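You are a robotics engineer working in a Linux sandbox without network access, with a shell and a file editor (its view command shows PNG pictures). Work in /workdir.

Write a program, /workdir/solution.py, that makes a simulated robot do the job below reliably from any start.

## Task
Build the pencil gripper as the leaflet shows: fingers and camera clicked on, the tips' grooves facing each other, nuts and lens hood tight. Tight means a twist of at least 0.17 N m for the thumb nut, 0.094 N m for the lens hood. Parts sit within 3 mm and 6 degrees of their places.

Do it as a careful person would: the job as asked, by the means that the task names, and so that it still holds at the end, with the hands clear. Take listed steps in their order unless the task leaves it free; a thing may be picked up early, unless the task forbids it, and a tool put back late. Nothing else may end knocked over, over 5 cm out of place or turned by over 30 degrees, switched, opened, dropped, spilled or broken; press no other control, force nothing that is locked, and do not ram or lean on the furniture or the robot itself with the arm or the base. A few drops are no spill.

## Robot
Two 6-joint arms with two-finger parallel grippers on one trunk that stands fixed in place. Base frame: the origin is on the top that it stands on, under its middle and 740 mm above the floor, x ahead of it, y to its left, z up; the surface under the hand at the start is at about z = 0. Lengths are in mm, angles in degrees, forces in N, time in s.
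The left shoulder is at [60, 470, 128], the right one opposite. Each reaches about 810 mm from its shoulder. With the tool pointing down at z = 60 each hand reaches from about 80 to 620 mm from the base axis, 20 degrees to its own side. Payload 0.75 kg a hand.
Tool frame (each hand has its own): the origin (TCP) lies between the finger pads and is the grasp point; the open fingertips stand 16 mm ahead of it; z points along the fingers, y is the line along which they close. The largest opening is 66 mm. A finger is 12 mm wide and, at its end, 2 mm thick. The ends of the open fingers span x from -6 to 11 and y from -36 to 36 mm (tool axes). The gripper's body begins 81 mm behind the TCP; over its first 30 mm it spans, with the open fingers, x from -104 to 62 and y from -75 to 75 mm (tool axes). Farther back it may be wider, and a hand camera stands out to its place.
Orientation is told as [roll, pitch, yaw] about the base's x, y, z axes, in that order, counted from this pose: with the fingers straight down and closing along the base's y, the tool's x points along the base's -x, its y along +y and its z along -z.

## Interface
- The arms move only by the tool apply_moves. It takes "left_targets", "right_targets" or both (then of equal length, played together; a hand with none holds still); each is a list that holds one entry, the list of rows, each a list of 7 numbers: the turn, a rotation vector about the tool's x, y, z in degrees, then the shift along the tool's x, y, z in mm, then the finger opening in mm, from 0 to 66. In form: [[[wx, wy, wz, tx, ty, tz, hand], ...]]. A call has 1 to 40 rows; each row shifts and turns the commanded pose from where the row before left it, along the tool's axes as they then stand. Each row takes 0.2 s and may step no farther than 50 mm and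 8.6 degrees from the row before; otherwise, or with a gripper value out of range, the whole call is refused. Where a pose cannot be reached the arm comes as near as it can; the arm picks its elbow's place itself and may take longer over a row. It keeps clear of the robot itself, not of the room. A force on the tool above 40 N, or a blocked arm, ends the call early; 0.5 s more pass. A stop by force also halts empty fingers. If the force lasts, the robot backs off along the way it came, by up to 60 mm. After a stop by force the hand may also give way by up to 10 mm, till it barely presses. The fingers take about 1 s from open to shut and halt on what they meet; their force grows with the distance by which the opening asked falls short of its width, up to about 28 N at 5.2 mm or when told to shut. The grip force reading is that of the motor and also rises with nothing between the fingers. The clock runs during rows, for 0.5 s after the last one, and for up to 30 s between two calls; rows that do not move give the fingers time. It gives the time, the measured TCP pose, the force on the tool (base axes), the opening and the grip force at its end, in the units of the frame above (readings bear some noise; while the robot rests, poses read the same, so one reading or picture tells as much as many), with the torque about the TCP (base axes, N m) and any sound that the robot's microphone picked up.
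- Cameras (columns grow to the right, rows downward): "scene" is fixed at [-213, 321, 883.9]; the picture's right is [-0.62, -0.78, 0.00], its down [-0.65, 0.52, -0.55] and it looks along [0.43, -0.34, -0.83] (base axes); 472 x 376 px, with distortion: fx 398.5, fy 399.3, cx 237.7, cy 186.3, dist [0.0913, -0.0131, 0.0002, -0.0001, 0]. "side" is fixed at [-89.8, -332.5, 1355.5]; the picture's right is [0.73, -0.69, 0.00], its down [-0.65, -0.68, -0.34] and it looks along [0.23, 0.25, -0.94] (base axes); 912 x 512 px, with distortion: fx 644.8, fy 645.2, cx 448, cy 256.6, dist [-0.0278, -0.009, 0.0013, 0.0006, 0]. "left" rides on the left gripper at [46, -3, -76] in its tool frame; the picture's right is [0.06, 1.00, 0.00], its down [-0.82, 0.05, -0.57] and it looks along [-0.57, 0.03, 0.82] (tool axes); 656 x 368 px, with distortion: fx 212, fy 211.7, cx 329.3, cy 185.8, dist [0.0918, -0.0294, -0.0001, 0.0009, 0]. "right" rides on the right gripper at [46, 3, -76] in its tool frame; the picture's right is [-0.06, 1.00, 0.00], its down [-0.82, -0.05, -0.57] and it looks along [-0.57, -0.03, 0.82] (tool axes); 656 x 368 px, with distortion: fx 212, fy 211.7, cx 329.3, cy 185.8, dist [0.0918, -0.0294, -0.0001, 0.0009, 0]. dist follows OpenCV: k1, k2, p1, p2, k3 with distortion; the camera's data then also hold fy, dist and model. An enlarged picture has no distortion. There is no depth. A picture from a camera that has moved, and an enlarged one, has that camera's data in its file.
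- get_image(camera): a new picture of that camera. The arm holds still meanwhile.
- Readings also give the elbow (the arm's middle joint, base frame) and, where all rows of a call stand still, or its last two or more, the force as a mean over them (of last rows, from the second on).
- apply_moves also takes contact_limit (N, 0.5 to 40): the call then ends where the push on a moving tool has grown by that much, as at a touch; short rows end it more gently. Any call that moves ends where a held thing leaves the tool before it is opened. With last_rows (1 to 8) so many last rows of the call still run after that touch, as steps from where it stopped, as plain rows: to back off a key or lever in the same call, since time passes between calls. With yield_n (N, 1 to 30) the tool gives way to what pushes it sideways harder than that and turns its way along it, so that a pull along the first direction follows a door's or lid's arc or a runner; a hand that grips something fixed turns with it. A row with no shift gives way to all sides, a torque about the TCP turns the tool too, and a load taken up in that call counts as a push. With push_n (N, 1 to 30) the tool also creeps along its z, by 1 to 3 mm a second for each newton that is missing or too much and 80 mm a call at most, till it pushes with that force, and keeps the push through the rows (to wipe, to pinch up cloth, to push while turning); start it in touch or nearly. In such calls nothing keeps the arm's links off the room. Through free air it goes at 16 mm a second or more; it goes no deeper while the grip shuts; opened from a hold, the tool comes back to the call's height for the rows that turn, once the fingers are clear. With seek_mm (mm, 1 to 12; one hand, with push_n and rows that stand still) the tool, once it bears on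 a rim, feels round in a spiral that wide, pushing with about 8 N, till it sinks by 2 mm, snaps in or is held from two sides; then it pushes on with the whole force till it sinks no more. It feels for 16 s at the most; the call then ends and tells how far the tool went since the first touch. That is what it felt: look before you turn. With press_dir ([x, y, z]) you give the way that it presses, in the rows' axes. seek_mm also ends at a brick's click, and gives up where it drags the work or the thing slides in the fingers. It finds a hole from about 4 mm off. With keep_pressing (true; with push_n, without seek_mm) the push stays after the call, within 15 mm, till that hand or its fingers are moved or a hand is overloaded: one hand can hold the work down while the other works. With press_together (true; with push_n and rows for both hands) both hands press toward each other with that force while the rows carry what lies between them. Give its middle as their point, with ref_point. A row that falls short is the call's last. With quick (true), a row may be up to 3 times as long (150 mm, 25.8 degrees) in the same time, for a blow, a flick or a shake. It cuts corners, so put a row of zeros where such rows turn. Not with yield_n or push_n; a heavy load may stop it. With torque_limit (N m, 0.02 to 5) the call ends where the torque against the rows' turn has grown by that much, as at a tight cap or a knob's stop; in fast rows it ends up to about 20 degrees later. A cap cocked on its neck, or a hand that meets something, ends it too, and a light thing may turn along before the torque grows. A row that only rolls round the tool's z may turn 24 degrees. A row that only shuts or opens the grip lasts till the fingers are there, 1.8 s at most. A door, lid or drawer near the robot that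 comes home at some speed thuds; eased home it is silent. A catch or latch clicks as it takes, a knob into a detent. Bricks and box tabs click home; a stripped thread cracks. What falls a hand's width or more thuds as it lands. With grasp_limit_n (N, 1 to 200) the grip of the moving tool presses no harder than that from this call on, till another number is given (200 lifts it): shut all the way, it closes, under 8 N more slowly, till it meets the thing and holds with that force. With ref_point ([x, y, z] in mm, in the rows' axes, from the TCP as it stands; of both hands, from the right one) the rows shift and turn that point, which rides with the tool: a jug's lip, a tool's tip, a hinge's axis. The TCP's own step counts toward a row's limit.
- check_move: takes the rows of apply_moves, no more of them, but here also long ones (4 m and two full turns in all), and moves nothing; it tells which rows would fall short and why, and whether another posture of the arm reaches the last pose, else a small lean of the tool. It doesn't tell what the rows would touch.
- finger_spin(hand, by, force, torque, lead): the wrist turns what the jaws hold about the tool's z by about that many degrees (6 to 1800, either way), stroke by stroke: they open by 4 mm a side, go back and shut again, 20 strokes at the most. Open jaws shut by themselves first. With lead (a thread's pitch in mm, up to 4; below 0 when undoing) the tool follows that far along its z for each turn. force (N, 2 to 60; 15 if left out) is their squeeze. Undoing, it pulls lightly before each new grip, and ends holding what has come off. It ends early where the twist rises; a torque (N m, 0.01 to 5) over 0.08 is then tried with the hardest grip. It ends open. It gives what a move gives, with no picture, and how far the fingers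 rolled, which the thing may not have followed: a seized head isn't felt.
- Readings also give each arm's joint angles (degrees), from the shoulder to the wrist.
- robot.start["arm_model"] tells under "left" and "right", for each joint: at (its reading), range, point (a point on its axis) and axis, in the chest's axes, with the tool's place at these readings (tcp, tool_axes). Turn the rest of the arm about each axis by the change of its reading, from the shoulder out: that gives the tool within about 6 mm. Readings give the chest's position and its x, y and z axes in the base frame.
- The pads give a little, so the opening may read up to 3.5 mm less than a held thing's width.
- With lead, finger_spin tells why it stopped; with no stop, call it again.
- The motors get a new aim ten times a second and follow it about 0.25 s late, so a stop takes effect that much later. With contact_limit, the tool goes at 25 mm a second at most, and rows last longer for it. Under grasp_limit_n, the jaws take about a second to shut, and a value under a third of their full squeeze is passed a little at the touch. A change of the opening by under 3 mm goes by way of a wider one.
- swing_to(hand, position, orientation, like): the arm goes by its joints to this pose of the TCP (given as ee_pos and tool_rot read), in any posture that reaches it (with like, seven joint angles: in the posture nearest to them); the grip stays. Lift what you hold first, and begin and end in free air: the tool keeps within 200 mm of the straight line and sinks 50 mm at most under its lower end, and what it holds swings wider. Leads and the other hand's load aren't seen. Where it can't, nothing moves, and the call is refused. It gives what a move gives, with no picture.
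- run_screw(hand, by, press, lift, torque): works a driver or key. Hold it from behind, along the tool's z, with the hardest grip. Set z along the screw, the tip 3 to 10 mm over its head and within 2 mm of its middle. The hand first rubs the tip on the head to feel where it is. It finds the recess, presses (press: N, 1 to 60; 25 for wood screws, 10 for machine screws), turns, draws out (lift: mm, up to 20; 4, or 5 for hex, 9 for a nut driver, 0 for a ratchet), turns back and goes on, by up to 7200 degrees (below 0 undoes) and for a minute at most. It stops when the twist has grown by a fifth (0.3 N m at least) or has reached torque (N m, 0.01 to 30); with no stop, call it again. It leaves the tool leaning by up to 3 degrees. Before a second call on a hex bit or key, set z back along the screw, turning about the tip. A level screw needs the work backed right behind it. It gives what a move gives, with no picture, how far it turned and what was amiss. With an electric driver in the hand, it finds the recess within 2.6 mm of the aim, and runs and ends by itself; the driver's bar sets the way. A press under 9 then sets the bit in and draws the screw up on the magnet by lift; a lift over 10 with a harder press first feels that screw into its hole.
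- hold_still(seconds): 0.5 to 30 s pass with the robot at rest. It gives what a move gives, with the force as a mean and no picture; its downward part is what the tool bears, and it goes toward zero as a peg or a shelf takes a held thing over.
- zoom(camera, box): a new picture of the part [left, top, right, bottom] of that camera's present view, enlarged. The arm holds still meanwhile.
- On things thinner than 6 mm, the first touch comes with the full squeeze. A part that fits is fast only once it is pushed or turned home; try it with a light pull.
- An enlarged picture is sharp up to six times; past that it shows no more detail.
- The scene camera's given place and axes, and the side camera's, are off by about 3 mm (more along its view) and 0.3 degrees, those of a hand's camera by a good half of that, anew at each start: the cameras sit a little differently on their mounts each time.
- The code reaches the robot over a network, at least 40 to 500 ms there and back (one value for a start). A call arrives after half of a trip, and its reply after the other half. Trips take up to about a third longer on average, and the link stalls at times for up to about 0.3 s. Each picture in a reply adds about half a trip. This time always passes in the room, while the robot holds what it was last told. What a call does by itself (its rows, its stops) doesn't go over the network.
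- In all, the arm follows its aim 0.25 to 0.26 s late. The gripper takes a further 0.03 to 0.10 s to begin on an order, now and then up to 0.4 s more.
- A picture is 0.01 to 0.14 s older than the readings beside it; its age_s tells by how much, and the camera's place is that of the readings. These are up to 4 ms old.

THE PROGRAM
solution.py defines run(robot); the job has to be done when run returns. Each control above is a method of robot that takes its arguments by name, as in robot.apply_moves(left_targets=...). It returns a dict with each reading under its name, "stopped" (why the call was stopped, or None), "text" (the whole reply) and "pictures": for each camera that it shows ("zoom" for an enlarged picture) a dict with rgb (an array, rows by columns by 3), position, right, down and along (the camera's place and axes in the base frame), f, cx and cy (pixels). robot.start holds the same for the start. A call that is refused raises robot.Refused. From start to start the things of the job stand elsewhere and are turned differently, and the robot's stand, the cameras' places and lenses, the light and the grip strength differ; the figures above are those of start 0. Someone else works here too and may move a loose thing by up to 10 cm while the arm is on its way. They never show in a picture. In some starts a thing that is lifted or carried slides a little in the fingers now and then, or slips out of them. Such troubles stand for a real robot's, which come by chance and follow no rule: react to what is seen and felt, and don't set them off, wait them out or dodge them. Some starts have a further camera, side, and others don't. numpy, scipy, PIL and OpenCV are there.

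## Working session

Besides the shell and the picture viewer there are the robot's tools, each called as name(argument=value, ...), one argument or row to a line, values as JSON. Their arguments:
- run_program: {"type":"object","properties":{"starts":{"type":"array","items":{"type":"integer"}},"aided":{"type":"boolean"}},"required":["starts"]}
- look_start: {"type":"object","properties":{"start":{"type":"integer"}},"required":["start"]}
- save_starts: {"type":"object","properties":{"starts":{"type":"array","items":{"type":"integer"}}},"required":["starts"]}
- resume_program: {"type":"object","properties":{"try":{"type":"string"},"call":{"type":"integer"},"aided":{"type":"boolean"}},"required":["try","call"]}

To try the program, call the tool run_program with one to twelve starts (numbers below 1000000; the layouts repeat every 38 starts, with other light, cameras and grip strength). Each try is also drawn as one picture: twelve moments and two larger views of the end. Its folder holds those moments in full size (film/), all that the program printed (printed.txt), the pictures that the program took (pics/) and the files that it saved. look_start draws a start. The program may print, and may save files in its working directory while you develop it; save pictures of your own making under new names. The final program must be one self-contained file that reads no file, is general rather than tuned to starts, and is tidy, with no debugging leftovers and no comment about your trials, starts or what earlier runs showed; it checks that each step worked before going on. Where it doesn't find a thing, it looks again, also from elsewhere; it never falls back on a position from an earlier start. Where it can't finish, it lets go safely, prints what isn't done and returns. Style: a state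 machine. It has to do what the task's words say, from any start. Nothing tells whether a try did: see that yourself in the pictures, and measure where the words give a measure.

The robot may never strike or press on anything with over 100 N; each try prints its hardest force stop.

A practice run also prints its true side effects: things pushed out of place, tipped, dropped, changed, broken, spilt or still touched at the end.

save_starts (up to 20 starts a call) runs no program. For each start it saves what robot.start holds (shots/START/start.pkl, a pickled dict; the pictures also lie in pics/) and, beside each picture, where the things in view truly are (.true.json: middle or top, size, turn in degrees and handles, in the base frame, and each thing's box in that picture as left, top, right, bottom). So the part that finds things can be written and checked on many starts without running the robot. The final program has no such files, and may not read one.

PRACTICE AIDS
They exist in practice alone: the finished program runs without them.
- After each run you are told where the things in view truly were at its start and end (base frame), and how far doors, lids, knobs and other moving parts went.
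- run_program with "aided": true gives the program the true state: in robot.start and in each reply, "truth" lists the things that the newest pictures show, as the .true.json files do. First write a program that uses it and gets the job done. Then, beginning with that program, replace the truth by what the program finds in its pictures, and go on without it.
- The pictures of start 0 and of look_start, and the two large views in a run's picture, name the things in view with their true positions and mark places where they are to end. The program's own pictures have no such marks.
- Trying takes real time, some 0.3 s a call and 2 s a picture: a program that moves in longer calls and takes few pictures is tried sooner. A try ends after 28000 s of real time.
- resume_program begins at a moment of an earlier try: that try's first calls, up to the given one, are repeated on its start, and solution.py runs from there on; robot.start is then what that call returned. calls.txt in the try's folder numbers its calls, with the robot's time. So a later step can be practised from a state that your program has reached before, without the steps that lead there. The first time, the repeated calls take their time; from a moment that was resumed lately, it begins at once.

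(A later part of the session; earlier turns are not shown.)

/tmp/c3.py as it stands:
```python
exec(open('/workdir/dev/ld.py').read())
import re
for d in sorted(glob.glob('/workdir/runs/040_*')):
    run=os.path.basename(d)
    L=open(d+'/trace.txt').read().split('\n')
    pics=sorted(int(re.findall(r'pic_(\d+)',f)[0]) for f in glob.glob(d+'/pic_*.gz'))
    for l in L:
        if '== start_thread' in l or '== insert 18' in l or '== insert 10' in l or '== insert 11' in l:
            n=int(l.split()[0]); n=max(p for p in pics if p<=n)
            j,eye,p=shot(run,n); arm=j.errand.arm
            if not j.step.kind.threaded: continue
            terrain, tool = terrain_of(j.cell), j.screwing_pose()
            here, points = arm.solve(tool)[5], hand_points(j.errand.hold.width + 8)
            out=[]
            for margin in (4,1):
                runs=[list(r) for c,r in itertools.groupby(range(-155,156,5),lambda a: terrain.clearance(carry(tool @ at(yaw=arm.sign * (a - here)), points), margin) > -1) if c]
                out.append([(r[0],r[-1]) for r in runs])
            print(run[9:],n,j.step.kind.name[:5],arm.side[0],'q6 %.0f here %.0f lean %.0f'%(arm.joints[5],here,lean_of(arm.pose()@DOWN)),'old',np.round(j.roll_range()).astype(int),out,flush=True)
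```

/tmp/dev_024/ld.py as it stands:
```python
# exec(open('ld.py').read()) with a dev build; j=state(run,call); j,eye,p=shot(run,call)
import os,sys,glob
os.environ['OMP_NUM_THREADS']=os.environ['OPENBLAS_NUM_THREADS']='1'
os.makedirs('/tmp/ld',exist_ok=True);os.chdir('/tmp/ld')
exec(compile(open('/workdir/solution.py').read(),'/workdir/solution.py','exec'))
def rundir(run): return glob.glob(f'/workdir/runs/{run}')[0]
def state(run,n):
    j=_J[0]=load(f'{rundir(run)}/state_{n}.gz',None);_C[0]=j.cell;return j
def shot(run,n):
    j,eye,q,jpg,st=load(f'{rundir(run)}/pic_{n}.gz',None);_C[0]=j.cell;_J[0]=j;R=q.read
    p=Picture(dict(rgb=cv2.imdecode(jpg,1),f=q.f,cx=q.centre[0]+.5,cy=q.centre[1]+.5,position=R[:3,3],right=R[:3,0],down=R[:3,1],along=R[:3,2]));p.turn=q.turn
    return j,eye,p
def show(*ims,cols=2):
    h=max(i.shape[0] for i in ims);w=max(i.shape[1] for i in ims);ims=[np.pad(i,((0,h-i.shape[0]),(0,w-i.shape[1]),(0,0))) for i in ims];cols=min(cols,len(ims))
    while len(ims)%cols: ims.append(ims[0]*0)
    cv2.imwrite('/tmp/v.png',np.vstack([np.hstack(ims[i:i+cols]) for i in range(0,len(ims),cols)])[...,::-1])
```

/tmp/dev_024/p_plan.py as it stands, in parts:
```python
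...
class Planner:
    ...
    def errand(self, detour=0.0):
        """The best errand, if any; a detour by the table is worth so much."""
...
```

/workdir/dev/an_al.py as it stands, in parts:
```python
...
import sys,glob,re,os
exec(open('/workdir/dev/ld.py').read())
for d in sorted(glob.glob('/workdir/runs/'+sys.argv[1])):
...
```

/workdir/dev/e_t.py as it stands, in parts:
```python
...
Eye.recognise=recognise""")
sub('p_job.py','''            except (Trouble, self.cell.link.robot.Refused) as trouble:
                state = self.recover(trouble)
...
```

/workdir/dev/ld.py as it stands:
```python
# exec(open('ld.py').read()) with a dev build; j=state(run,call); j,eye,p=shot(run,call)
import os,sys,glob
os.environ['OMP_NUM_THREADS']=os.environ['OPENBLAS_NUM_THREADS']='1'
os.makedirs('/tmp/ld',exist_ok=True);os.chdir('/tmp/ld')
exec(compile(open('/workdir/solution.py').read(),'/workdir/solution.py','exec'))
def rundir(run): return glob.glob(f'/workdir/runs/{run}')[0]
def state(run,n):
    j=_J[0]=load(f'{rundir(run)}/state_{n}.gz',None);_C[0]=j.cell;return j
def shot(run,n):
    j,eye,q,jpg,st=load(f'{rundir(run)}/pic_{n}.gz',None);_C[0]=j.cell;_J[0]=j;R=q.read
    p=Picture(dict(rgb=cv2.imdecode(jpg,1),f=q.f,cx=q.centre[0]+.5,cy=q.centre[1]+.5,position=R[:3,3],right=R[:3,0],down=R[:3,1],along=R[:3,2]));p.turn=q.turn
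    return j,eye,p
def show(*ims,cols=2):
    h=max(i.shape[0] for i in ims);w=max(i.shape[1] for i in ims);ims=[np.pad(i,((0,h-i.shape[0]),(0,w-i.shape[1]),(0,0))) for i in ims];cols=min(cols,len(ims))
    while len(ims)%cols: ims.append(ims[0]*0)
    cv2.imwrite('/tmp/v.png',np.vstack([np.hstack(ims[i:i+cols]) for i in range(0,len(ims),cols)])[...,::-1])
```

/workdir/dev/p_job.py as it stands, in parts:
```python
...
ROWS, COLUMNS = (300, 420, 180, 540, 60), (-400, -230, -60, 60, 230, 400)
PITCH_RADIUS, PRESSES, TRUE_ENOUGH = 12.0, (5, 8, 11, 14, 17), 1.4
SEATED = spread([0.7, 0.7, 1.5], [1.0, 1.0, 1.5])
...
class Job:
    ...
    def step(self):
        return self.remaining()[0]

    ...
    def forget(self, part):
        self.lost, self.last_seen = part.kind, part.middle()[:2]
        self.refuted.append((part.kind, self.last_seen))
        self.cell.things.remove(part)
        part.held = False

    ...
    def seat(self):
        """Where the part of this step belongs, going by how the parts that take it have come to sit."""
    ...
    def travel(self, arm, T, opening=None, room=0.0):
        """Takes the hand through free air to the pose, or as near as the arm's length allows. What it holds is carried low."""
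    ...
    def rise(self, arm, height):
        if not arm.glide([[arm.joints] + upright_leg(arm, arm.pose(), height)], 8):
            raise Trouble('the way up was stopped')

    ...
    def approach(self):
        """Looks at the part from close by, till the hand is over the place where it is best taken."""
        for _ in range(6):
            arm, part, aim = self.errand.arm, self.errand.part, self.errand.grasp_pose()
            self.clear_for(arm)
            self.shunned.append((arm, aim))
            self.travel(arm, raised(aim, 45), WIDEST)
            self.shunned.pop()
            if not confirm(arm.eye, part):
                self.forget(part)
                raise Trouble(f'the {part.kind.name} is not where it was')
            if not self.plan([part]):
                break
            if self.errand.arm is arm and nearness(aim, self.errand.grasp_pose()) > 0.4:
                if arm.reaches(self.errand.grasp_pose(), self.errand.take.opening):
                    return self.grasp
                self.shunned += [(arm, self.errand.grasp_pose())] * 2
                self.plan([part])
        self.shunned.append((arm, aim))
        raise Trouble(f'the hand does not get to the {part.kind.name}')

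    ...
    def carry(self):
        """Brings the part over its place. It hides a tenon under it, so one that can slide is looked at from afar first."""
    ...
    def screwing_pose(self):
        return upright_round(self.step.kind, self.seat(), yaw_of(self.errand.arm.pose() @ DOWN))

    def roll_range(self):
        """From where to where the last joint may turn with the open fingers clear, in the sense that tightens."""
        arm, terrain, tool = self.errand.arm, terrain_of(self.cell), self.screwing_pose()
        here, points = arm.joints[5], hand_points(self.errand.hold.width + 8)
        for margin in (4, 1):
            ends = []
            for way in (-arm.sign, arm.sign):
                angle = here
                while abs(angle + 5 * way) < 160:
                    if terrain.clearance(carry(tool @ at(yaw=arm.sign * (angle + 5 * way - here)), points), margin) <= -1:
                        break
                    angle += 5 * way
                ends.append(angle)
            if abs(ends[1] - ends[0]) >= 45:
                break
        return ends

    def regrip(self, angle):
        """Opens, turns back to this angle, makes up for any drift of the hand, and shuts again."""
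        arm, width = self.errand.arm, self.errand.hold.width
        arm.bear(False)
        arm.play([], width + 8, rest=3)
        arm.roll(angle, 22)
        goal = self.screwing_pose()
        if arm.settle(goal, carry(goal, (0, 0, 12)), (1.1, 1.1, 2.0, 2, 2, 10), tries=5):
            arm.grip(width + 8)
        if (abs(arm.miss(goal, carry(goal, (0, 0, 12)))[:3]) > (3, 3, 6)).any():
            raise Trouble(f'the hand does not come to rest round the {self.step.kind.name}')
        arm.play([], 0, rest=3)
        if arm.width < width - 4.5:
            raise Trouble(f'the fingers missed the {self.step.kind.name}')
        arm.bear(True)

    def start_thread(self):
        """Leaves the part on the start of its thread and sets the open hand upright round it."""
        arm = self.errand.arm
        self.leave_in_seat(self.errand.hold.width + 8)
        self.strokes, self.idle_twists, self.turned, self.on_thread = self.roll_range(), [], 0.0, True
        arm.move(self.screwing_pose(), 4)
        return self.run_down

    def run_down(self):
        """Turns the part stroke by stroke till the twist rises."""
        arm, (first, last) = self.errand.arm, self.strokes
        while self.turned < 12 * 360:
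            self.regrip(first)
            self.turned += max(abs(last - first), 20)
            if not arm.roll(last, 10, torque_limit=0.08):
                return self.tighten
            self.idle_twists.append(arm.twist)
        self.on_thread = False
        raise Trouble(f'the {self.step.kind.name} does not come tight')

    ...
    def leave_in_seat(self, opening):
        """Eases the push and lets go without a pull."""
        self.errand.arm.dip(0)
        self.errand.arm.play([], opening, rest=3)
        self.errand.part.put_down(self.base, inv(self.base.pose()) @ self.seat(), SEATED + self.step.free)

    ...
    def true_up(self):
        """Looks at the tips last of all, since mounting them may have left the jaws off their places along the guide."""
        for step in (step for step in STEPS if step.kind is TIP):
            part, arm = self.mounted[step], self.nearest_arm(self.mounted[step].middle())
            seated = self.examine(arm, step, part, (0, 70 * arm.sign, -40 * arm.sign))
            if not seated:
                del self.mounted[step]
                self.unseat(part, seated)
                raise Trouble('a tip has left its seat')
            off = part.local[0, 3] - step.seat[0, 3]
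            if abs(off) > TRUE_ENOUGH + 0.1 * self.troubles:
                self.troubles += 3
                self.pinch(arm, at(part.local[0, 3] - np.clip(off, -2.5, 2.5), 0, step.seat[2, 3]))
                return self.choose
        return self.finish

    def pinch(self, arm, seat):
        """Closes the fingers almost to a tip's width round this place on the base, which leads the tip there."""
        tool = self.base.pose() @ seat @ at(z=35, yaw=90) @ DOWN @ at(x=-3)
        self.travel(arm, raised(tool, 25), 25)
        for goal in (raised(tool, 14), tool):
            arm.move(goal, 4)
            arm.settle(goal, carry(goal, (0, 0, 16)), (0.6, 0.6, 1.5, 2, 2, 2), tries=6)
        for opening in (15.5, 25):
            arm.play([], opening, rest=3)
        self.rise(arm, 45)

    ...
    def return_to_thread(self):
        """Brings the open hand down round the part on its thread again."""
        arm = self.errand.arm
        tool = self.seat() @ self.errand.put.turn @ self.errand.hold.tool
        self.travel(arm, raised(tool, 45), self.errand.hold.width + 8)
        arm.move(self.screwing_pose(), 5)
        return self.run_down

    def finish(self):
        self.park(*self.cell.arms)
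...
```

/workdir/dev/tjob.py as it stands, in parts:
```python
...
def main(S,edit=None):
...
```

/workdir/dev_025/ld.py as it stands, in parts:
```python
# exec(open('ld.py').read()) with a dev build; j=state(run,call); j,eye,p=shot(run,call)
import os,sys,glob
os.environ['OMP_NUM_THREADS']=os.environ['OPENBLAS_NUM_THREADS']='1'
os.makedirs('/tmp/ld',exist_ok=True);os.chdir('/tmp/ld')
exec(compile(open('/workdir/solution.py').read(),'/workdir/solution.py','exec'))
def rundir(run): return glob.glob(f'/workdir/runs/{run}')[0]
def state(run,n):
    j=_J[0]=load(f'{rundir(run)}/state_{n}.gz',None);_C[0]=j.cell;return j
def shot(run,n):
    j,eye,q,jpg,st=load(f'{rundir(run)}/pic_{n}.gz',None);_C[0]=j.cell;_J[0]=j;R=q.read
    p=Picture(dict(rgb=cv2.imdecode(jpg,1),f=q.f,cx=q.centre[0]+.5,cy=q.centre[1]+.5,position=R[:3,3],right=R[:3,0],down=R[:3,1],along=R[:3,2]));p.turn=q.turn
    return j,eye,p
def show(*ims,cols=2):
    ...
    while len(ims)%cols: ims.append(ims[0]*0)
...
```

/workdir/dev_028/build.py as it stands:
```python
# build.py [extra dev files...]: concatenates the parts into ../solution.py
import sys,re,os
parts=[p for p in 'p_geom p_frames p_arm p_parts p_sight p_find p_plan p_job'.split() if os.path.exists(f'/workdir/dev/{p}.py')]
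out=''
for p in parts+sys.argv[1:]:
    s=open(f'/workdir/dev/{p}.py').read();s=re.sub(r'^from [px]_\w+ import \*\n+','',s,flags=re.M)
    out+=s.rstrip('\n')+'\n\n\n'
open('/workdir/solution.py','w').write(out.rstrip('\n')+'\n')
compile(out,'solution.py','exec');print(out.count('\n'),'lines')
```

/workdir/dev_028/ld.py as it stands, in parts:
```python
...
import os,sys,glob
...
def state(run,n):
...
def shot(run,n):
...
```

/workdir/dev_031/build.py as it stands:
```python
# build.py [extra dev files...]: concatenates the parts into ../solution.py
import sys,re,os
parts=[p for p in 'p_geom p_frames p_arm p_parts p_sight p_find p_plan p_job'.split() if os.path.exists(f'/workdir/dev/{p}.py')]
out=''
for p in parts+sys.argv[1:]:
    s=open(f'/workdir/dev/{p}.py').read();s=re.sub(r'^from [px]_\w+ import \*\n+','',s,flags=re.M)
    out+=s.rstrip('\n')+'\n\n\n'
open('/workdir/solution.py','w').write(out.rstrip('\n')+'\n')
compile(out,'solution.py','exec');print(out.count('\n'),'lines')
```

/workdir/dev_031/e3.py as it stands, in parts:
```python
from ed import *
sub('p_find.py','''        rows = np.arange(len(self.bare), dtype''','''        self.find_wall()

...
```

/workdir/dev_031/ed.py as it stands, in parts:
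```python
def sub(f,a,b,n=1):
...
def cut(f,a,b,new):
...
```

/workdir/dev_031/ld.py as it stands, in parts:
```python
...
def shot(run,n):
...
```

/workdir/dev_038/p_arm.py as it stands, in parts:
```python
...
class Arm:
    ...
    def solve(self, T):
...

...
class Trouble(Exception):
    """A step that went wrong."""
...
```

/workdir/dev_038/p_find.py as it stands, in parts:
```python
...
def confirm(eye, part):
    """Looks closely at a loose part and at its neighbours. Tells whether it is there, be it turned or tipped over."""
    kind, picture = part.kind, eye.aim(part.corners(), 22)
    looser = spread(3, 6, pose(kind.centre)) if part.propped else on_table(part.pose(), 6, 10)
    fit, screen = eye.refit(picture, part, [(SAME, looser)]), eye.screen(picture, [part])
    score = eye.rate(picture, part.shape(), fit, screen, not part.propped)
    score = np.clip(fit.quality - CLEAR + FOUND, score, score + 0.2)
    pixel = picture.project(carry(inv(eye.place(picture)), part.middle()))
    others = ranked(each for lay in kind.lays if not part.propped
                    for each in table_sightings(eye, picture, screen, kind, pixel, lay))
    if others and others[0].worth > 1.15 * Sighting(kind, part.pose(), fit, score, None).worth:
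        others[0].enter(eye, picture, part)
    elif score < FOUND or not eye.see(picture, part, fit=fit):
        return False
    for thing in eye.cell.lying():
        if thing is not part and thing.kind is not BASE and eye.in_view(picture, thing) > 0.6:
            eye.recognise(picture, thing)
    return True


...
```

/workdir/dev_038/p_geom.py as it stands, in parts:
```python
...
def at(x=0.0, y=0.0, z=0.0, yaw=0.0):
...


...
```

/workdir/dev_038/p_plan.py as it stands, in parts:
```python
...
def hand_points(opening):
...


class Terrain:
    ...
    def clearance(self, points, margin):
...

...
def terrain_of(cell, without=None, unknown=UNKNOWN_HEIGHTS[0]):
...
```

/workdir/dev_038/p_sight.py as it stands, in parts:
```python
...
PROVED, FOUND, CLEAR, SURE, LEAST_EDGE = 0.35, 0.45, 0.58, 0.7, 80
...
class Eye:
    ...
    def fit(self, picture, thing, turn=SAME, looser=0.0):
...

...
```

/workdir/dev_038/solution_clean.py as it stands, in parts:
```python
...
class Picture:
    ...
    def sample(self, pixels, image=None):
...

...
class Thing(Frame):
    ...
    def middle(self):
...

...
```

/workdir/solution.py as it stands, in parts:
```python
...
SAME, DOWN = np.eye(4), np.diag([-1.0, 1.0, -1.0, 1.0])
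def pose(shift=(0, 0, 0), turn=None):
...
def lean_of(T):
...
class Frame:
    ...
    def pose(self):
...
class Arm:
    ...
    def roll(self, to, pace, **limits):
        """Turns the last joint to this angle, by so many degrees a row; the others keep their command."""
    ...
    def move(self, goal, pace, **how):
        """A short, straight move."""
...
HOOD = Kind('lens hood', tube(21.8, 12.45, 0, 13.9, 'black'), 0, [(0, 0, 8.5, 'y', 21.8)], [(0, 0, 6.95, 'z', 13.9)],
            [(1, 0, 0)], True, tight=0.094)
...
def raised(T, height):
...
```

```bash
cd /workdir/dev; sed -i "s/n=int(l.split()\[0\]);/n=int(l.split()[0].strip('[]'));/; s/if '== start_thread' in l or .*/if '== start_thread' in l:/" /tmp/c3.py; timeout 400 python /tmp/c3.py
```

```text
142131 453 thumb l q6 -0 here -0 lean 1 old [ 160 -155] [[(-155, 155)], [(-155, 155)]]
142131 556 thumb r q6 -0 here -0 lean 0 old [-155  160] [[(-155, 155)], [(-155, 155)]]
142131 859 lens  l q6 112 here 118 lean 15 old [112 112] [[(-150, -90), (30, 85)], [(-155, -90), (25, 90)]]
142131 2535 lens  r q6 -119 here -122 lean 8 old [-149  -89] [[(-150, -95), (35, 85)], [(-155, -90), (30, 90)]]
196468 503 thumb l q6 -1 here -1 lean 8 old [ 159 -156] [[(-155, 155)], [(-155, 155)]]
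196468 607 thumb r q6 2 here 2 lean 0 old [-158  157] [[(-155, 155)], [(-155, 155)]]
196468 917 lens  r q6 -118 here -120 lean 7 old [-148  -88] [[(-150, -90), (35, 85)], [(-155, -85), (30, 90)]]
308201 473 thumb l q6 -70 here -78 lean 16 old [ 160 -155] [[(-155, 155)], [(-155, 155)]]
311262 461 thumb l q6 2 here 2 lean 1 old [ 157 -158] [[(-155, 155)], [(-155, 155)]]
311262 564 thumb l q6 -7 here -8 lean 0 old [ 158 -157] [[(-155, 155)], [(-155, 155)]]
311262 957 lens  l q6 45 here 45 lean 1 old [85 35] [[(-150, -90), (35, 85)], [(-155, -90), (30, 90)]]
319247 463 thumb l q6 -5 here -5 lean 1 old [ 160 -155] [[(-155, 155)], [(-155, 155)]]
319247 599 thumb r q6 -3 here -4 lean 2 old [-158  157] [[(-155, 155)], [(-155, 155)]]
319247 901 lens  r q6 -122 here -125 lean 9 old [-152  -92] [[(-155, -95), (30, 80)], [(-155, -90), (25, 85)]]
37312 423 thumb l q6 -5 here -5 lean 0 old [ 155 -160] [[(-155, 155)], [(-155, 155)]]
37312 528 thumb r q6 -3 here -3 lean 0 old [-158  157] [[(-155, 155)], [(-155, 155)]]
37312 822 lens  r q6 -122 here -125 lean 8 old [-152  -92] [[(-155, -95), (30, 80)], [(-155, -90), (25, 85)]]
447620 458 thumb r q6 -6 here -6 lean 0 old [-156  159] [[(-155, 155)], [(-155, 155)]]
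447620 568 thumb r q6 3 here 3 lean 16 old [-157  158] [[(-155, 155)], [(-155, 155)]]
447620 877 lens  r q6 45 here 46 lean 1 old [35 85] [[(-150, -90), (35, 90)], [(-150, -85), (30, 95)]]
464106 430 thumb l q6 -70 here -77 lean 16 old [ 155 -160] [[(-155, 155)], [(-155, 155)]]
464106 529 thumb r q6 1 here 1 lean 0 old [-159  156] [[(-155, 155)], [(-155, 155)]]
464106 838 lens  r q6 -118 here -121 lean 8 old [-148  -88] [[(-150, -90), (35, 85)], [(-155, -85), (25, 90)]]
580946 522 thumb l q6 -1 here -1 lean 0 old [ 159 -156] [[(-155, 155)], [(-155, 155)]]
580946 623 thumb r q6 -4 here -4 lean 0 old [-159  156] [[(-155, 155)], [(-155, 155)]]
580946 933 lens  r q6 -122 here -125 lean 8 old [-152  -92] [[(-155, -95), (30, 85)], [(-155, -90), (25, 85)]]
585257 412 thumb l q6 -3 here -3 lean 0 old [ 157 -158] [[(-155, 155)], [(-155, 155)]]
585257 529 thumb r q6 2 here 1 lean 0 old [-158  157] [[(-155, 155)], [(-155, 155)]]
585257 994 lens  r q6 -117 here -121 lean 8 old [-147  -87] [[(-150, -90), (35, 85)], [(-155, -85), (30, 90)]]
65747 493 thumb l q6 -2 here -2 lean 1 old [ 158 -157] [[(-155, 155)], [(-155, 155)]]
65747 654 thumb r q6 -1 here -1 lean 0 old [-156  159] [[(-155, 155)], [(-155, 155)]]
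65747 977 lens  l q6 44 here 42 lean 7 old [84 34] [[(-155, -95), (30, 80)], [(-155, -90), (25, 85)]]
661194 518 thumb l q6 0 here 0 lean 1 old [ 155 -160] [[(-155, 155)], [(-155, 155)]]
661194 616 thumb r q6 67 here 71 lean 8 old [-158  157] [[(-155, 155)], [(-155, 155)]]
661194 928 lens  r q6 -122 here -125 lean 9 old [-152  -92] [[(-155, -95), (30, 80)], [(-155, -90), (25, 85)]]
```

```bash
cd /workdir/dev; python - <<'E'
from ed import *
sub('p_find.py',"score = np.clip(fit.quality - CLEAR + FOUND, score, score + 0.2)","score = np.clip(fit.quality - CLEAR + FOUND, score, score + 0.2 + 2 * max(0, fit.quality - CLEAR))")
sub('p_find.py','''Tells whether it is there, be it turned or tipped over."""''','''Tells whether it is there, be it turned or tipped over.
    The clearer its edges, the less its tints count, which glare can change."""''')
sub('p_job.py','''            self.shunned.pop()
            if not confirm(arm.eye, part):
                self.forget(part)
                raise Trouble(f'the {part.kind.name} is not where it was')
''','''            if not confirm(arm.eye, part):
                self.forget(part)
                raise Trouble(f'the {part.kind.name} is not where it was')
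            self.shunned.pop()
''')
cut('p_job.py','    def roll_range(self):','    def regrip(self, angle):','''    def roll_range(self):
        """The nearest stretch of the last joint's angles that leaves the open fingers clear, in the sense that tightens."""
        arm, terrain, tool = self.errand.arm, terrain_of(self.cell), self.screwing_pose()
        here, points, angles = arm.solve(tool)[5], hand_points(self.errand.hold.width + 8), np.arange(-155, 160, 5)
        for margin, least in ((4, 45), (1, 20)):
            clear = {angle: terrain.clearance(carry(tool @ at(yaw=arm.sign * (angle - here)), points), margin) > -1
                     for angle in angles}
            stretches = [np.array([*stretch]) for free, stretch in itertools.groupby(angles, clear.get) if free]
            for stretch in sorted(stretches, key=lambda stretch: abs(stretch - here).min()):
                if np.ptp(stretch) >= least:
                    return stretch[[0, -1]][::arm.sign]
        raise Trouble(f'there is no room to turn the {self.step.kind.name}')

''')
E
grep -n -A8 'def cut' ed.py; sed -n '/def roll_range/,/def start_thread/p' p_job.py; grep -n 'true_up\|pinch\|not come to rest' ../runs/040_*/trace.txt | cut -c1-150 | head -60; tail -50 ../runs/040_start319247/trace.txt | cut -c1-170
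```

```text
3:def cut(f,a,b,new):
4-    s=open(f).read();i=s.index(a);j=s.index(b,i) if b else len(s);open(f,'w').write(s[:i]+new+s[j:])
    def roll_range(self):
        """The nearest stretch of the last joint's angles that leaves the open fingers clear, in the sense that tightens."""
        arm, terrain, tool = self.errand.arm, terrain_of(self.cell), self.screwing_pose()
        here, points, angles = arm.solve(tool)[5], hand_points(self.errand.hold.width + 8), np.arange(-155, 160, 5)
        for margin, least in ((4, 45), (1, 20)):
            clear = {angle: terrain.clearance(carry(tool @ at(yaw=arm.sign * (angle - here)), points), margin) > -1
                     for angle in angles}
            stretches = [np.array([*stretch]) for free, stretch in itertools.groupby(angles, clear.get) if free]
            for stretch in sorted(stretches, key=lambda stretch: abs(stretch - here).min()):
                if np.ptp(stretch) >= least:
                    return stretch[[0, -1]][::arm.sign]
        raise Trouble(f'there is no room to turn the {self.step.kind.name}')

    def regrip(self, angle):
        """Opens, turns back to this angle, makes up for any drift of the hand, and shuts again."""
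        arm, width = self.errand.arm, self.errand.hold.width
        arm.bear(False)
        arm.play([], width + 8, rest=3)
        arm.roll(angle, 22)
        goal = self.screwing_pose()
        if arm.settle(goal, carry(goal, (0, 0, 12)), (1.1, 1.1, 2.0, 2, 2, 10), tries=5):
            arm.grip(width + 8)
        if (abs(arm.miss(goal, carry(goal, (0, 0, 12)))[:3]) > (3, 3, 6)).any():
            raise Trouble(f'the hand does not come to rest round the {self.step.kind.name}')
        arm.play([], 0, rest=3)
        if arm.width < width - 4.5:
            raise Trouble(f'the fingers missed the {self.step.kind.name}')
        arm.bear(True)

    def start_thread(self):
../runs/040_start142131/trace.txt:1838:[1368] == recover 18 cpu 244 the hand does not come to rest round the lens hood
../runs/040_start142131/trace.txt:3235:[2721] == true_up 19 cpu 262
../runs/040_start142131/trace.txt:3255:[2736] == true_up 19 cpu 263
../runs/040_start142131/trace.txt:3271:[2747] == true_up 19 cpu 264
../runs/040_start142131/trace.txt:3298:[2766] == true_up 19 cpu 266
../runs/040_start196468/trace.txt:1531:[1044] == recover 18 cpu 261 the hand does not come to rest round the lens hood
../runs/040_start196468/trace.txt:1610:[1107] == true_up 19 cpu 263
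../runs/040_start311262/trace.txt:1616:[1114] == true_up 19 cpu 257
../runs/040_start319247/trace.txt:1535:[1041] == true_up 19 cpu 253
../runs/040_start319247/trace.txt:1566:[1064] == true_up 19 cpu 256
../runs/040_start37312/trace.txt:1453:[996] == true_up 19 cpu 226
../runs/040_start447620/trace.txt:1527:[1056] == true_up 19 cpu 254
../runs/040_start464106/trace.txt:1346:[883] == recover 18 cpu 225 the hand does not come to rest round the lens hood
../runs/040_start464106/trace.txt:1536:[1055] == true_up 19 cpu 229
../runs/040_start580946/trace.txt:1612:[1101] == true_up 19 cpu 282
../runs/040_start585257/trace.txt:1482:[1050] == recover 18 cpu 279 the hand does not come to rest round the lens hood
../runs/040_start585257/trace.txt:1613:[1165] == true_up 19 cpu 282
../runs/040_start65747/trace.txt:1717:[1198] == true_up 19 cpu 313
../runs/040_start65747/trace.txt:1733:[1209] == true_up 19 cpu 314
../runs/040_start661194/trace.txt:1439:[944] == recover 18 cpu 250 the hand does not come to rest round the lens hood
../runs/040_start661194/trace.txt:1621:[1110] == true_up 19 cpu 254
../runs/040_start661194/trace.txt:1645:[1129] == true_up 19 cpu 255
[1043]      apply r 1 [ 376.5 -440.   293. ] lag [-0.06 -1.36 -0.09  0.11  0.06  0.59] F [8.  1.4 4.1]  Mz 0.04 w 66.0 g 0.0 
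[1044]      swing r 0 [ 376.1 -440.1  293.3] lag [ 0.03 -1.28 -0.5   0.16 -0.05 -0.05] F [-1.4 -0.6 -5. ]  Mz 0.04 w 66.0 g 0.0 
[1045]      apply l 23 [311.7  27.5 247.8] lag [ 0.15 -0.44 -0.43 -0.17 -0.21  0.16] F [-4.2 10.9 -5.3]  Mz 0.03 w 66.0 g 0.0 
[1046]      swing l 0 [311.5  27.3 247.7] lag [ 0.04 -1.37 -0.16 -0.07 -0.04 -0.  ] F [ 0.6 -1.2  0.1]  Mz -0.02 w 66.0 g 0.0 
[1047]   fit left base q 0.98 n 300 f 790 moved [ 0.46 -0.08 -0.27 -0.04 -0.09 -0.02] 
[1047]   proof 0.77
[1047]   fit left grooved tip q 0.81 n 935 f 790 moved [ 0.7   0.42  0.41 -0.95  0.24  0.03] 
[1047]    EXAMINED grooved tip True [ 0.74  0.53  0.03 -0.71  0.17  0.02]
[1048]      apply l 22 [377.9 437.4 289.6] lag [-0.57 -1.8  -0.53  0.13  0.07 -0.73] F [ 1.  -0.5 -4.3]  Mz 0.01 w 66.0 g 0.1 
[1049]      swing l 0 [378.  437.5 289.8] lag [ 0.02 -1.35 -0.11 -0.09 -0.04 -0.02] F [ 7.1 -1.4  4.5]  Mz 0.02 w 66.0 g 0.0 
[1050]      apply r 23 [311.8 -27.  251. ] lag [ 0.32 -0.29 -0.35 -0.45 -0.23  0.57] F [ -4.7 -11.5  -6.2]  Mz 0.05 w 66.0 g 0.1 
[1051]      swing r 0 [311.8 -27.4 252.1] lag [ 0.08 -1.36 -0.13  0.04 -0.35  0.09] F [-3.  -8.3 -6.3]  Mz 0.06 w 66.0 g 0.0 
[1052]   fit right base q 0.98 n 312 f 805 moved [ 0.29 -0.18  0.03 -0.03 -0.04 -0.02] 
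[1052]   proof 0.65
[1052]   fit right grooved tip q 0.73 n 847 f 805 moved [ 2.63 -0.49 -0.09 -1.74  0.89  0.5 ] 
[1052]    EXAMINED grooved tip True [ 4.08 -0.06  0.02 -1.02  0.73 -0.02]
[1053]      apply r 20 [332.8 -15.1 179.1] lag [ 0.01 -2.39 -0.95  0.02  0.29 -0.09] F [10.3 17.1  5.1]  Mz 0.0 w 25.3 g 0.2 
[1054]      swing r 0 [333.3 -14.7 180. ] lag [ 0.08 -1.4  -0.22  0.07 -0.09  0.1 ] F [-5.4 -9.5 -4.9]  Mz 0.04 w 25.3 g 0.1 
[1055]      apply r 4 [332.6 -13.3 171.5] lag [ 0.15 -3.05  0.69 -0.34 -0.75  0.32] F [10.3 16.2  5.4]  Mz -0.01 w 25.3 g 0.0 
[1056]      apply r 3 [333.6 -13.9 171.9] lag [ 0.01 -1.5  -0.22 -0.02  0.09  0.11] F [-0.6 -0.5 -1.4]  Mz 0.03 w 25.3 g 0.1 
[1057]      apply r 3 [333.6 -14.  172.1] lag [ 0.06 -1.4  -0.44  0.09  0.27  0.1 ] F [-0.4 -1.  -1.3]  Mz 0.03 w 25.3 g 0.0 
[1058]      apply r 3 [332.8 -14.4 172.3] lag [ 0.01 -1.46 -0.35  0.1   0.06  0.08] F [-2.8 -5.4 -3.8]  Mz -0.01 w 25.3 g 0.1 
[1059]      apply r 6 [331.9 -13.5 156.6] lag [-0.17 -2.6  -0.46  0.06  0.04 -0.37] F [ 8.9 16.5  3. ]  Mz -0.02 w 25.3 g 0.1 
[1060]      apply r 3 [332.2 -13.8 157. ] lag [ 0.07 -2.68 -0.5  -0.48  0.23  0.17] F [ 6.2 10.2  0.3]  Mz -0.03 w 25.3 g 0.1 
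[1061]      apply r 3 [333.4 -14.8 157.4] lag [ 0.04 -1.41 -0.47 -0.09  0.15  0.11] F [1.4 2.7 0. ]  Mz -0.04 w 25.3 g 0.0 
[1062]      apply r 3 [333.4 -15.3 156.5] lag [ 0.06 -1.39 -0.68 -0.1   0.23  0.12] F [4.8 8.8 3. ]  Mz -0.01 w 15.4 g 0.0 
[1063]      apply r 3 [332.9 -14.9 156.9] lag [ 0.07 -1.41 -0.56 -0.28  0.16  0.11] F [-4.1 -6.2 -3. ]  Mz -0.04 w 25.3 g 0.1 
[1064]      apply r 9 [333.1 -14.2 200.3] lag [ 0.05 -0.81  0.03  0.04 -0.2  -0.24] F [ -8.2 -13.5  -6.8]  Mz -0.06 w 25.3 g 0.1 
[1064] == choose 19 cpu 256
[1064] == true_up 19 cpu 256
[1065]      apply r 25 [ 378.4 -439.   290.1] lag [-0.33 -1.55 -0.49  0.1   0.59 -0.33] F [8.5 1.5 4.1]  Mz 0.01 w 25.3 g 0.0 
[1066]      swing r 0 [ 378.3 -439.   290.2] lag [ 0.02 -1.39 -0.43  0.05 -0.06  0.07] F [2.8 1.  0.1]  Mz -0.03 w 25.3 g 0.0 
[1067]      apply l 22 [311.9  26.5 249.1] lag [ 0.06 -0.54 -0.07 -0.12 -0.55 -0.09] F [-3.1  8.  -3.3]  Mz 0.08 w 66.0 g 0.0 
[1068]      swing l 0 [311.9  26.4 249.1] lag [-0.05 -1.43 -0.03 -0.03 -0.11 -0.09] F [-0.8 -1.3 -0.7]  Mz 0.01 w 66.0 g 0.0 
[1069]   fit left base q 0.98 n 300 f 792 moved [ 0.09  0.11 -0.03  0.02 -0.02 -0.03] 
[1069]   proof 0.78
[1069]   fit left grooved tip q 0.81 n 927 f 792 moved [-0.11  0.03  0.38 -0.25  0.09  0.07] 
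[1069]    EXAMINED grooved tip True [ 0.68  0.72  0.01 -0.91  0.22  0.08]
[1070]      apply l 22 [378.8 439.6 287.2] lag [-0.33 -2.12  0.34  0.12 -0.02 -0.43] F [ 7.1 -1.4  2.7]  Mz 0.01 w 66.0 g 0.1 
[1071]      swing l 0 [378.7 439.9 287.3] lag [-0.04 -1.39 -0.05 -0.01 -0.14 -0.1 ] F [ 5.3 -2.   1.8]  Mz 0.04 w 66.0 g 0.0 
[1072]      apply r 23 [311.7 -25.  248.9] lag [ 0.28 -0.23 -0.82 -0.27  0.08  0.29] F [ -4.3 -11.4  -5.7]  Mz 0.07 w 65.3 g 0.1 
[1073]      swing r 0 [311.8 -24.5 249. ] lag [ 0.04 -1.38 -0.49 -0.04  0.1   0.06] F [2.1 7.  2.9]  Mz -0.06 w 65.3 g 0.0 
[1074]   fit right base q 0.98 n 300 f 795 moved [ 0.2  -0.18  0.09 -0.04 -0.03 -0.04] 
[1074]   proof 0.73
[1074]   fit right grooved tip q 0.76 n 936 f 795 moved [-2.73  0.28 -0.05  1.71 -0.21 -0.31] 
[1074]    EXAMINED grooved tip True [ 1.37  0.03 -0.01  0.01  0.55 -0.27]
[1074] == finish 19 cpu 258
[1075]      apply r 23 [ 377.7 -439.5  290.1] lag [-0.14 -1.57 -0.5   0.02  0.01  0.03] F [ 1.   0.4 -4.3]  Mz -0.05 w 65.3 g 0.2 
[1076]      swing r 0 [ 377.7 -439.5  290.2] lag [ 0.04 -1.38 -0.44 -0.01 -0.07  0.1 ] F [ 3.1  0.7 -1.3]  Mz 0.01 w 65.3 g 0.1 
[1076] == report 19 cpu 258
```

```bash
cd /workdir/dev; ls ../runs/038_start131; grep -h -A0 'EXAMINED grooved tip' ../runs/040_start{142131,65747,661194,196468,311262,37312,447620,464106,580946,585257}/trace.txt | cut -c1-90 | awk '{print $1,$5,$6,$7}' | tr '\n' ';'; sed -n '/^STEPS/,/^$/p' p_parts.py
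```

```text
calls.txt
film
film.png
pics
printed.txt
solution.py
[2727] True [-4.99 -0.21;--   ;[2739] True [-3.3 -0.28;--   ;[2750] True [-0.94 -0.29;--   ;[2755] True [-2.85 0.47;--   ;[2771] True [-0.8 -0.36;--   ;[2776] True [-1.03 0.45;--   ;[1201] True [ 1.79;--   ;[1212] True [ 0.88;--   ;[1217] True [1.04 0.42;--   ;[1116] True [-2.23 0.13;--   ;[1132] True [-1.36 0.2;--   ;[1137] True [-0.59 -0.03;--   ;[1113] True [ 0.21;--   ;[1118] True [-0.13 -0.14;--   ;[1117] True [ 1.38;--   ;[1120] True [ 0.72;--   ;[1002] True [-0.51 0.33;--   ;[1007] True [-0.59 0.02;--   ;[1059] True [ 0.01;--   ;[1062] True [0.23 0.28;--   ;[1061] True [-0.55 0.01;--   ;[1066] True [ 0.87;--   ;[1107] True [-0.33 0.06;--   ;[1112] True [-0.27 0.19;--   ;[1171] True [-0.92 0.28;--   ;[1176] True [-0.59 0.14;STEPS = [Step(BOARD, at(28, 0, 28), 7.7, play=0.3),
         Step(MOTOR, at(0, 0, 28), 4.8, play=0.4),
         Step(RING, at(0, 0, 28), 65.1, play=0.4),
         Step(SHELL, at(0, 0, 36), 57.1),
         Step(GUIDE, at(0, 0, 60), 33.1),
         Step(PINION, at(0, 0, 65), 19, on=1),
         Step(JAW, at(0, 16.9, 65), 11, on=4, play=0.35),
         Step(JAW, at(0, -16.9, 65, 180), 11, on=4, play=0.35),
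         Step(COVER, at(0, 0, 76), 23, bears=2.5, sink=2.5),
         Step(BEARING, at(0, 0, 75), 9, on=1, play=0.35, bears=3.5, sink=3.5),
         Step(NUT, at(-46, 0, 82), 11.1, bears=6),
         Step(NUT, at(46, 0, 82), 11.1, bears=6),
         Step(FINGER, at(-16, 9, 87), 12, on=6, lead=(0, 10, 0), bears=1, clicks=True),
         Step(FINGER, at(16, -9, 87, 180), 12, on=7, lead=(0, 10, 0), bears=1, clicks=True),
         Step(TIP, at(-16, 0, 123), 16, on=12),
         Step(TIP, at(16, 0, 123, 180), 16, on=13),
         Step(POST, at(0, 48.1, 28), 15.9),
         Step(CAMERA, at(0, 48.1, 68.6), 8.4, on=16, bears=1, clicks=True),
         Step(HOOD, at(0, 48.1, 92.5), 6.8, on=17, bears=3)]
KINDS = [BASE, *dict.fromkeys(step.kind for step in STEPS)]
```

```bash
cd /workdir/dev; python - <<'E'
from ed import *
cut('p_job.py','    def start_thread(self):','    def run_down(self):','''    def start_thread(self):
        """Leaves the part on the start of its thread and sets the open hand upright round it, from above if it lacks room here."""
        arm = self.errand.arm
        self.leave_in_seat(self.errand.hold.width + 8)
        self.strokes, self.idle_twists, self.turned, self.on_thread = self.roll_range(), [], 0.0, True
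        if not min(self.strokes) - 10 < arm.joints[5] < max(self.strokes) + 10:
            self.rise(arm, 45)
            return self.return_to_thread
        arm.move(self.screwing_pose(), 4)
        return self.run_down

''')
sub('p_job.py','''        self.travel(arm, raised(tool, 45), self.errand.hold.width + 8)
        arm.move(self.screwing_pose(), 5)
''','''        self.travel(arm, raised(tool, 45), self.errand.hold.width + 8)
        if not min(self.strokes) < arm.joints[5] < max(self.strokes):
            arm.roll(np.mean(self.strokes), 10)
        arm.move(self.screwing_pose(), 5)
''')
sub('p_job.py',"(5, 8, 11, 14, 17), 1.4","(5, 8, 11, 14, 17), 1.3")
sub('p_job.py','''            if abs(off) > TRUE_ENOUGH + 0.1 * self.troubles:
                self.troubles += 3
                self.pinch(arm, at(part.local[0, 3] - np.clip(off, -2.5, 2.5), 0, step.seat[2, 3]))
''','''            if abs(off) > TRUE_ENOUGH + 0.2 * max(0, self.troubles - 6):
                self.troubles += 3
                self.pinch(arm, at(part.local[0, 3] - np.sign(off) * min(abs(off) + PLAY, 3), 0, step.seat[2, 3]))
''')
sub('p_job.py',"PITCH_RADIUS, PRESSES, TRUE_ENOUGH = 12.0, (5, 8, 11, 14, 17), 1.3","PITCH_RADIUS, PRESSES, TRUE_ENOUGH, PLAY = 12.0, (5, 8, 11, 14, 17), 1.3, 0.7")
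sub('p_job.py',"self.travel(arm, raised(tool, 25), 25)","self.travel(arm, raised(tool, 25), 26)")
sub('p_job.py',"for opening in (15.5, 25):","for opening in (15.5, 26):")
E
python build.py; python chk.py; export OMP_NUM_THREADS=1 OPENBLAS_NUM_THREADS=1
cat > /tmp/t2.py <<'E'
import sys; sys.argv=['x']
exec(open('/workdir/dev/tjob.py').read())
def edit(j):
    rr=j.roll_range; rt=j.return_to_thread; rg=j.regrip
    def r():
        s=rr(); a=j.errand.arm
        if j.step.kind is HOOD:
            s=s+180 if s[0]<0 else s-180
        print('strokes',s,a.joints[5].round(),file=sys.stderr); return s
    def t():
        a=j.errand.arm; n=rt(); print('returned',a.joints.round(),a.pose()[:3,3].round(1),j.screwing_pose()[:3,3].round(1),round(lean_of(a.pose()@DOWN),1),file=sys.stderr); return n
    j.roll_range=r; j.return_to_thread=t
main(2,edit)
E
python tjob.py 3 & python /tmp/t2.py; wait; awk 'length>132' ../solution.py | wc -l; awk '{ if (length>m) m=length } END {print m}' ../solution.py
```

```text
2563 lines
unused param __radd__ _
max line 133 lines >130: 13 >140: 0
17 # A pose is a 4x4 matrix; a twist is (shift in mm, rotation vector in rad) in the pose's own axes.
132         self.sides = sides      # the faces' borders: start, end
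133         self.owner = owner      # the face of each side
134         self.planes = planes    # for each face: a point and the normal
135         self.tints = tints      # for each face: the name of its colour
136         self.edges = edges      # start, end, the two faces' normals, (rounding, weight, 0)
777 # The axes of the base: x along its studs, y toward the camera post, z up. A part's origin is under its middle.
999 # Each tint's brightness (as a logarithm), redness and blueness against the table's colour: mean and scatter.
1717 # The gaps beside the part, the margins round the fingers, and how ill those serve.
1721 # Unknown things are taken to be as high as a tall part, and lower only where that leaves no fair way.
3 24s cpu 580 calls l:board(3,24) r:motor(0,0) r:ring(0,0) l:shell(2,16) l:guide(2,16) r:pinion(1,0) r:jaw(0,0) r:jaw(2,16) l:cover(2,16) r:bearing(2,24) r:nut(1,0) r:nut(0,0) r:finger(1,0) r:finger(1,0) r:tip(0,0) r:tip(1,8) r:post(1,8) r:camera(1,8) r:hood(0,0) | the gripper is built; 
2 26s cpu 607 calls l:board(1,0) r:motor(2,16) l:ring(1,8) r:shell(1,0) l:guide(2,16) l:pinion(2,8) r:jaw(1,8) r:jaw(0,0) l:cover(0,0) l:bearing(0,0) r:nut(3,0)>[165.   0.]0 l:nut(0,0) r:nut(0,0) r:finger(2,8) r:finger(1,8) r:tip(2,16) r:tip(1,8) r:post(2,0) r:camera(2,0) r:hood(5,8) | the gripper is built; 
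1
133
strokes [ 155 -155] -2.0
strokes [-155  155] -1.0
strokes [25 90] -120.0
returned [57. 49. 35.  0. 96. 56.] [366.6   3.1 113. ] [366.6   3.1 113. ] 0.0
```

```bash
cd /workdir/dev; export OMP_NUM_THREADS=1 OPENBLAS_NUM_THREADS=1; python build.py x_debug; cat > /tmp/c4.py <<'E'
exec(open('/workdir/dev/ld.py').read())
for n in (568,579):
    j,eye,p=shot('040_start308201',n)
    eye.aim=lambda *a:p
    try: print(n,confirm(eye,j.errand.part), j.errand.part.middle().round(1))
    except Exception as e: print('EXC',repr(e))
for run,n in (('040_start142131',859),('040_start319247',901)):
    j,eye,p=shot(run,n); print(j.roll_range(), j.errand.arm.joints[5])
E
python /tmp/c4.py; python build.py; python chk.py | head -2; grep -c 'x_debug\|pickle\|open(' ../solution.py; cd ..; rm -rf dev_041; mkdir dev_041; cp dev/*.py dev_041/; cp solution.py dev_041/solution_clean.py
python -c "
import random; random.seed(4141); s=random.sample(range(1000,1000000),10); print(s,[x%38 for x in s])"
```

```text
2717 lines
568 True [ 263.4 -152.9   12. ]
579 True [ 263.1 -152.8   12. ]
[85 30] 111.89678070056591
[-155  -95] -122.19533642505996
2563 lines
unused param __radd__ _
max line 133 lines >130: 13 >140: 0
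0
[173712, 143600, 862371, 371936, 733051, 430129, 378385, 291041, 657414, 542761] [14, 36, 37, 30, 31, 7, 19, 37, 14, 7]
```

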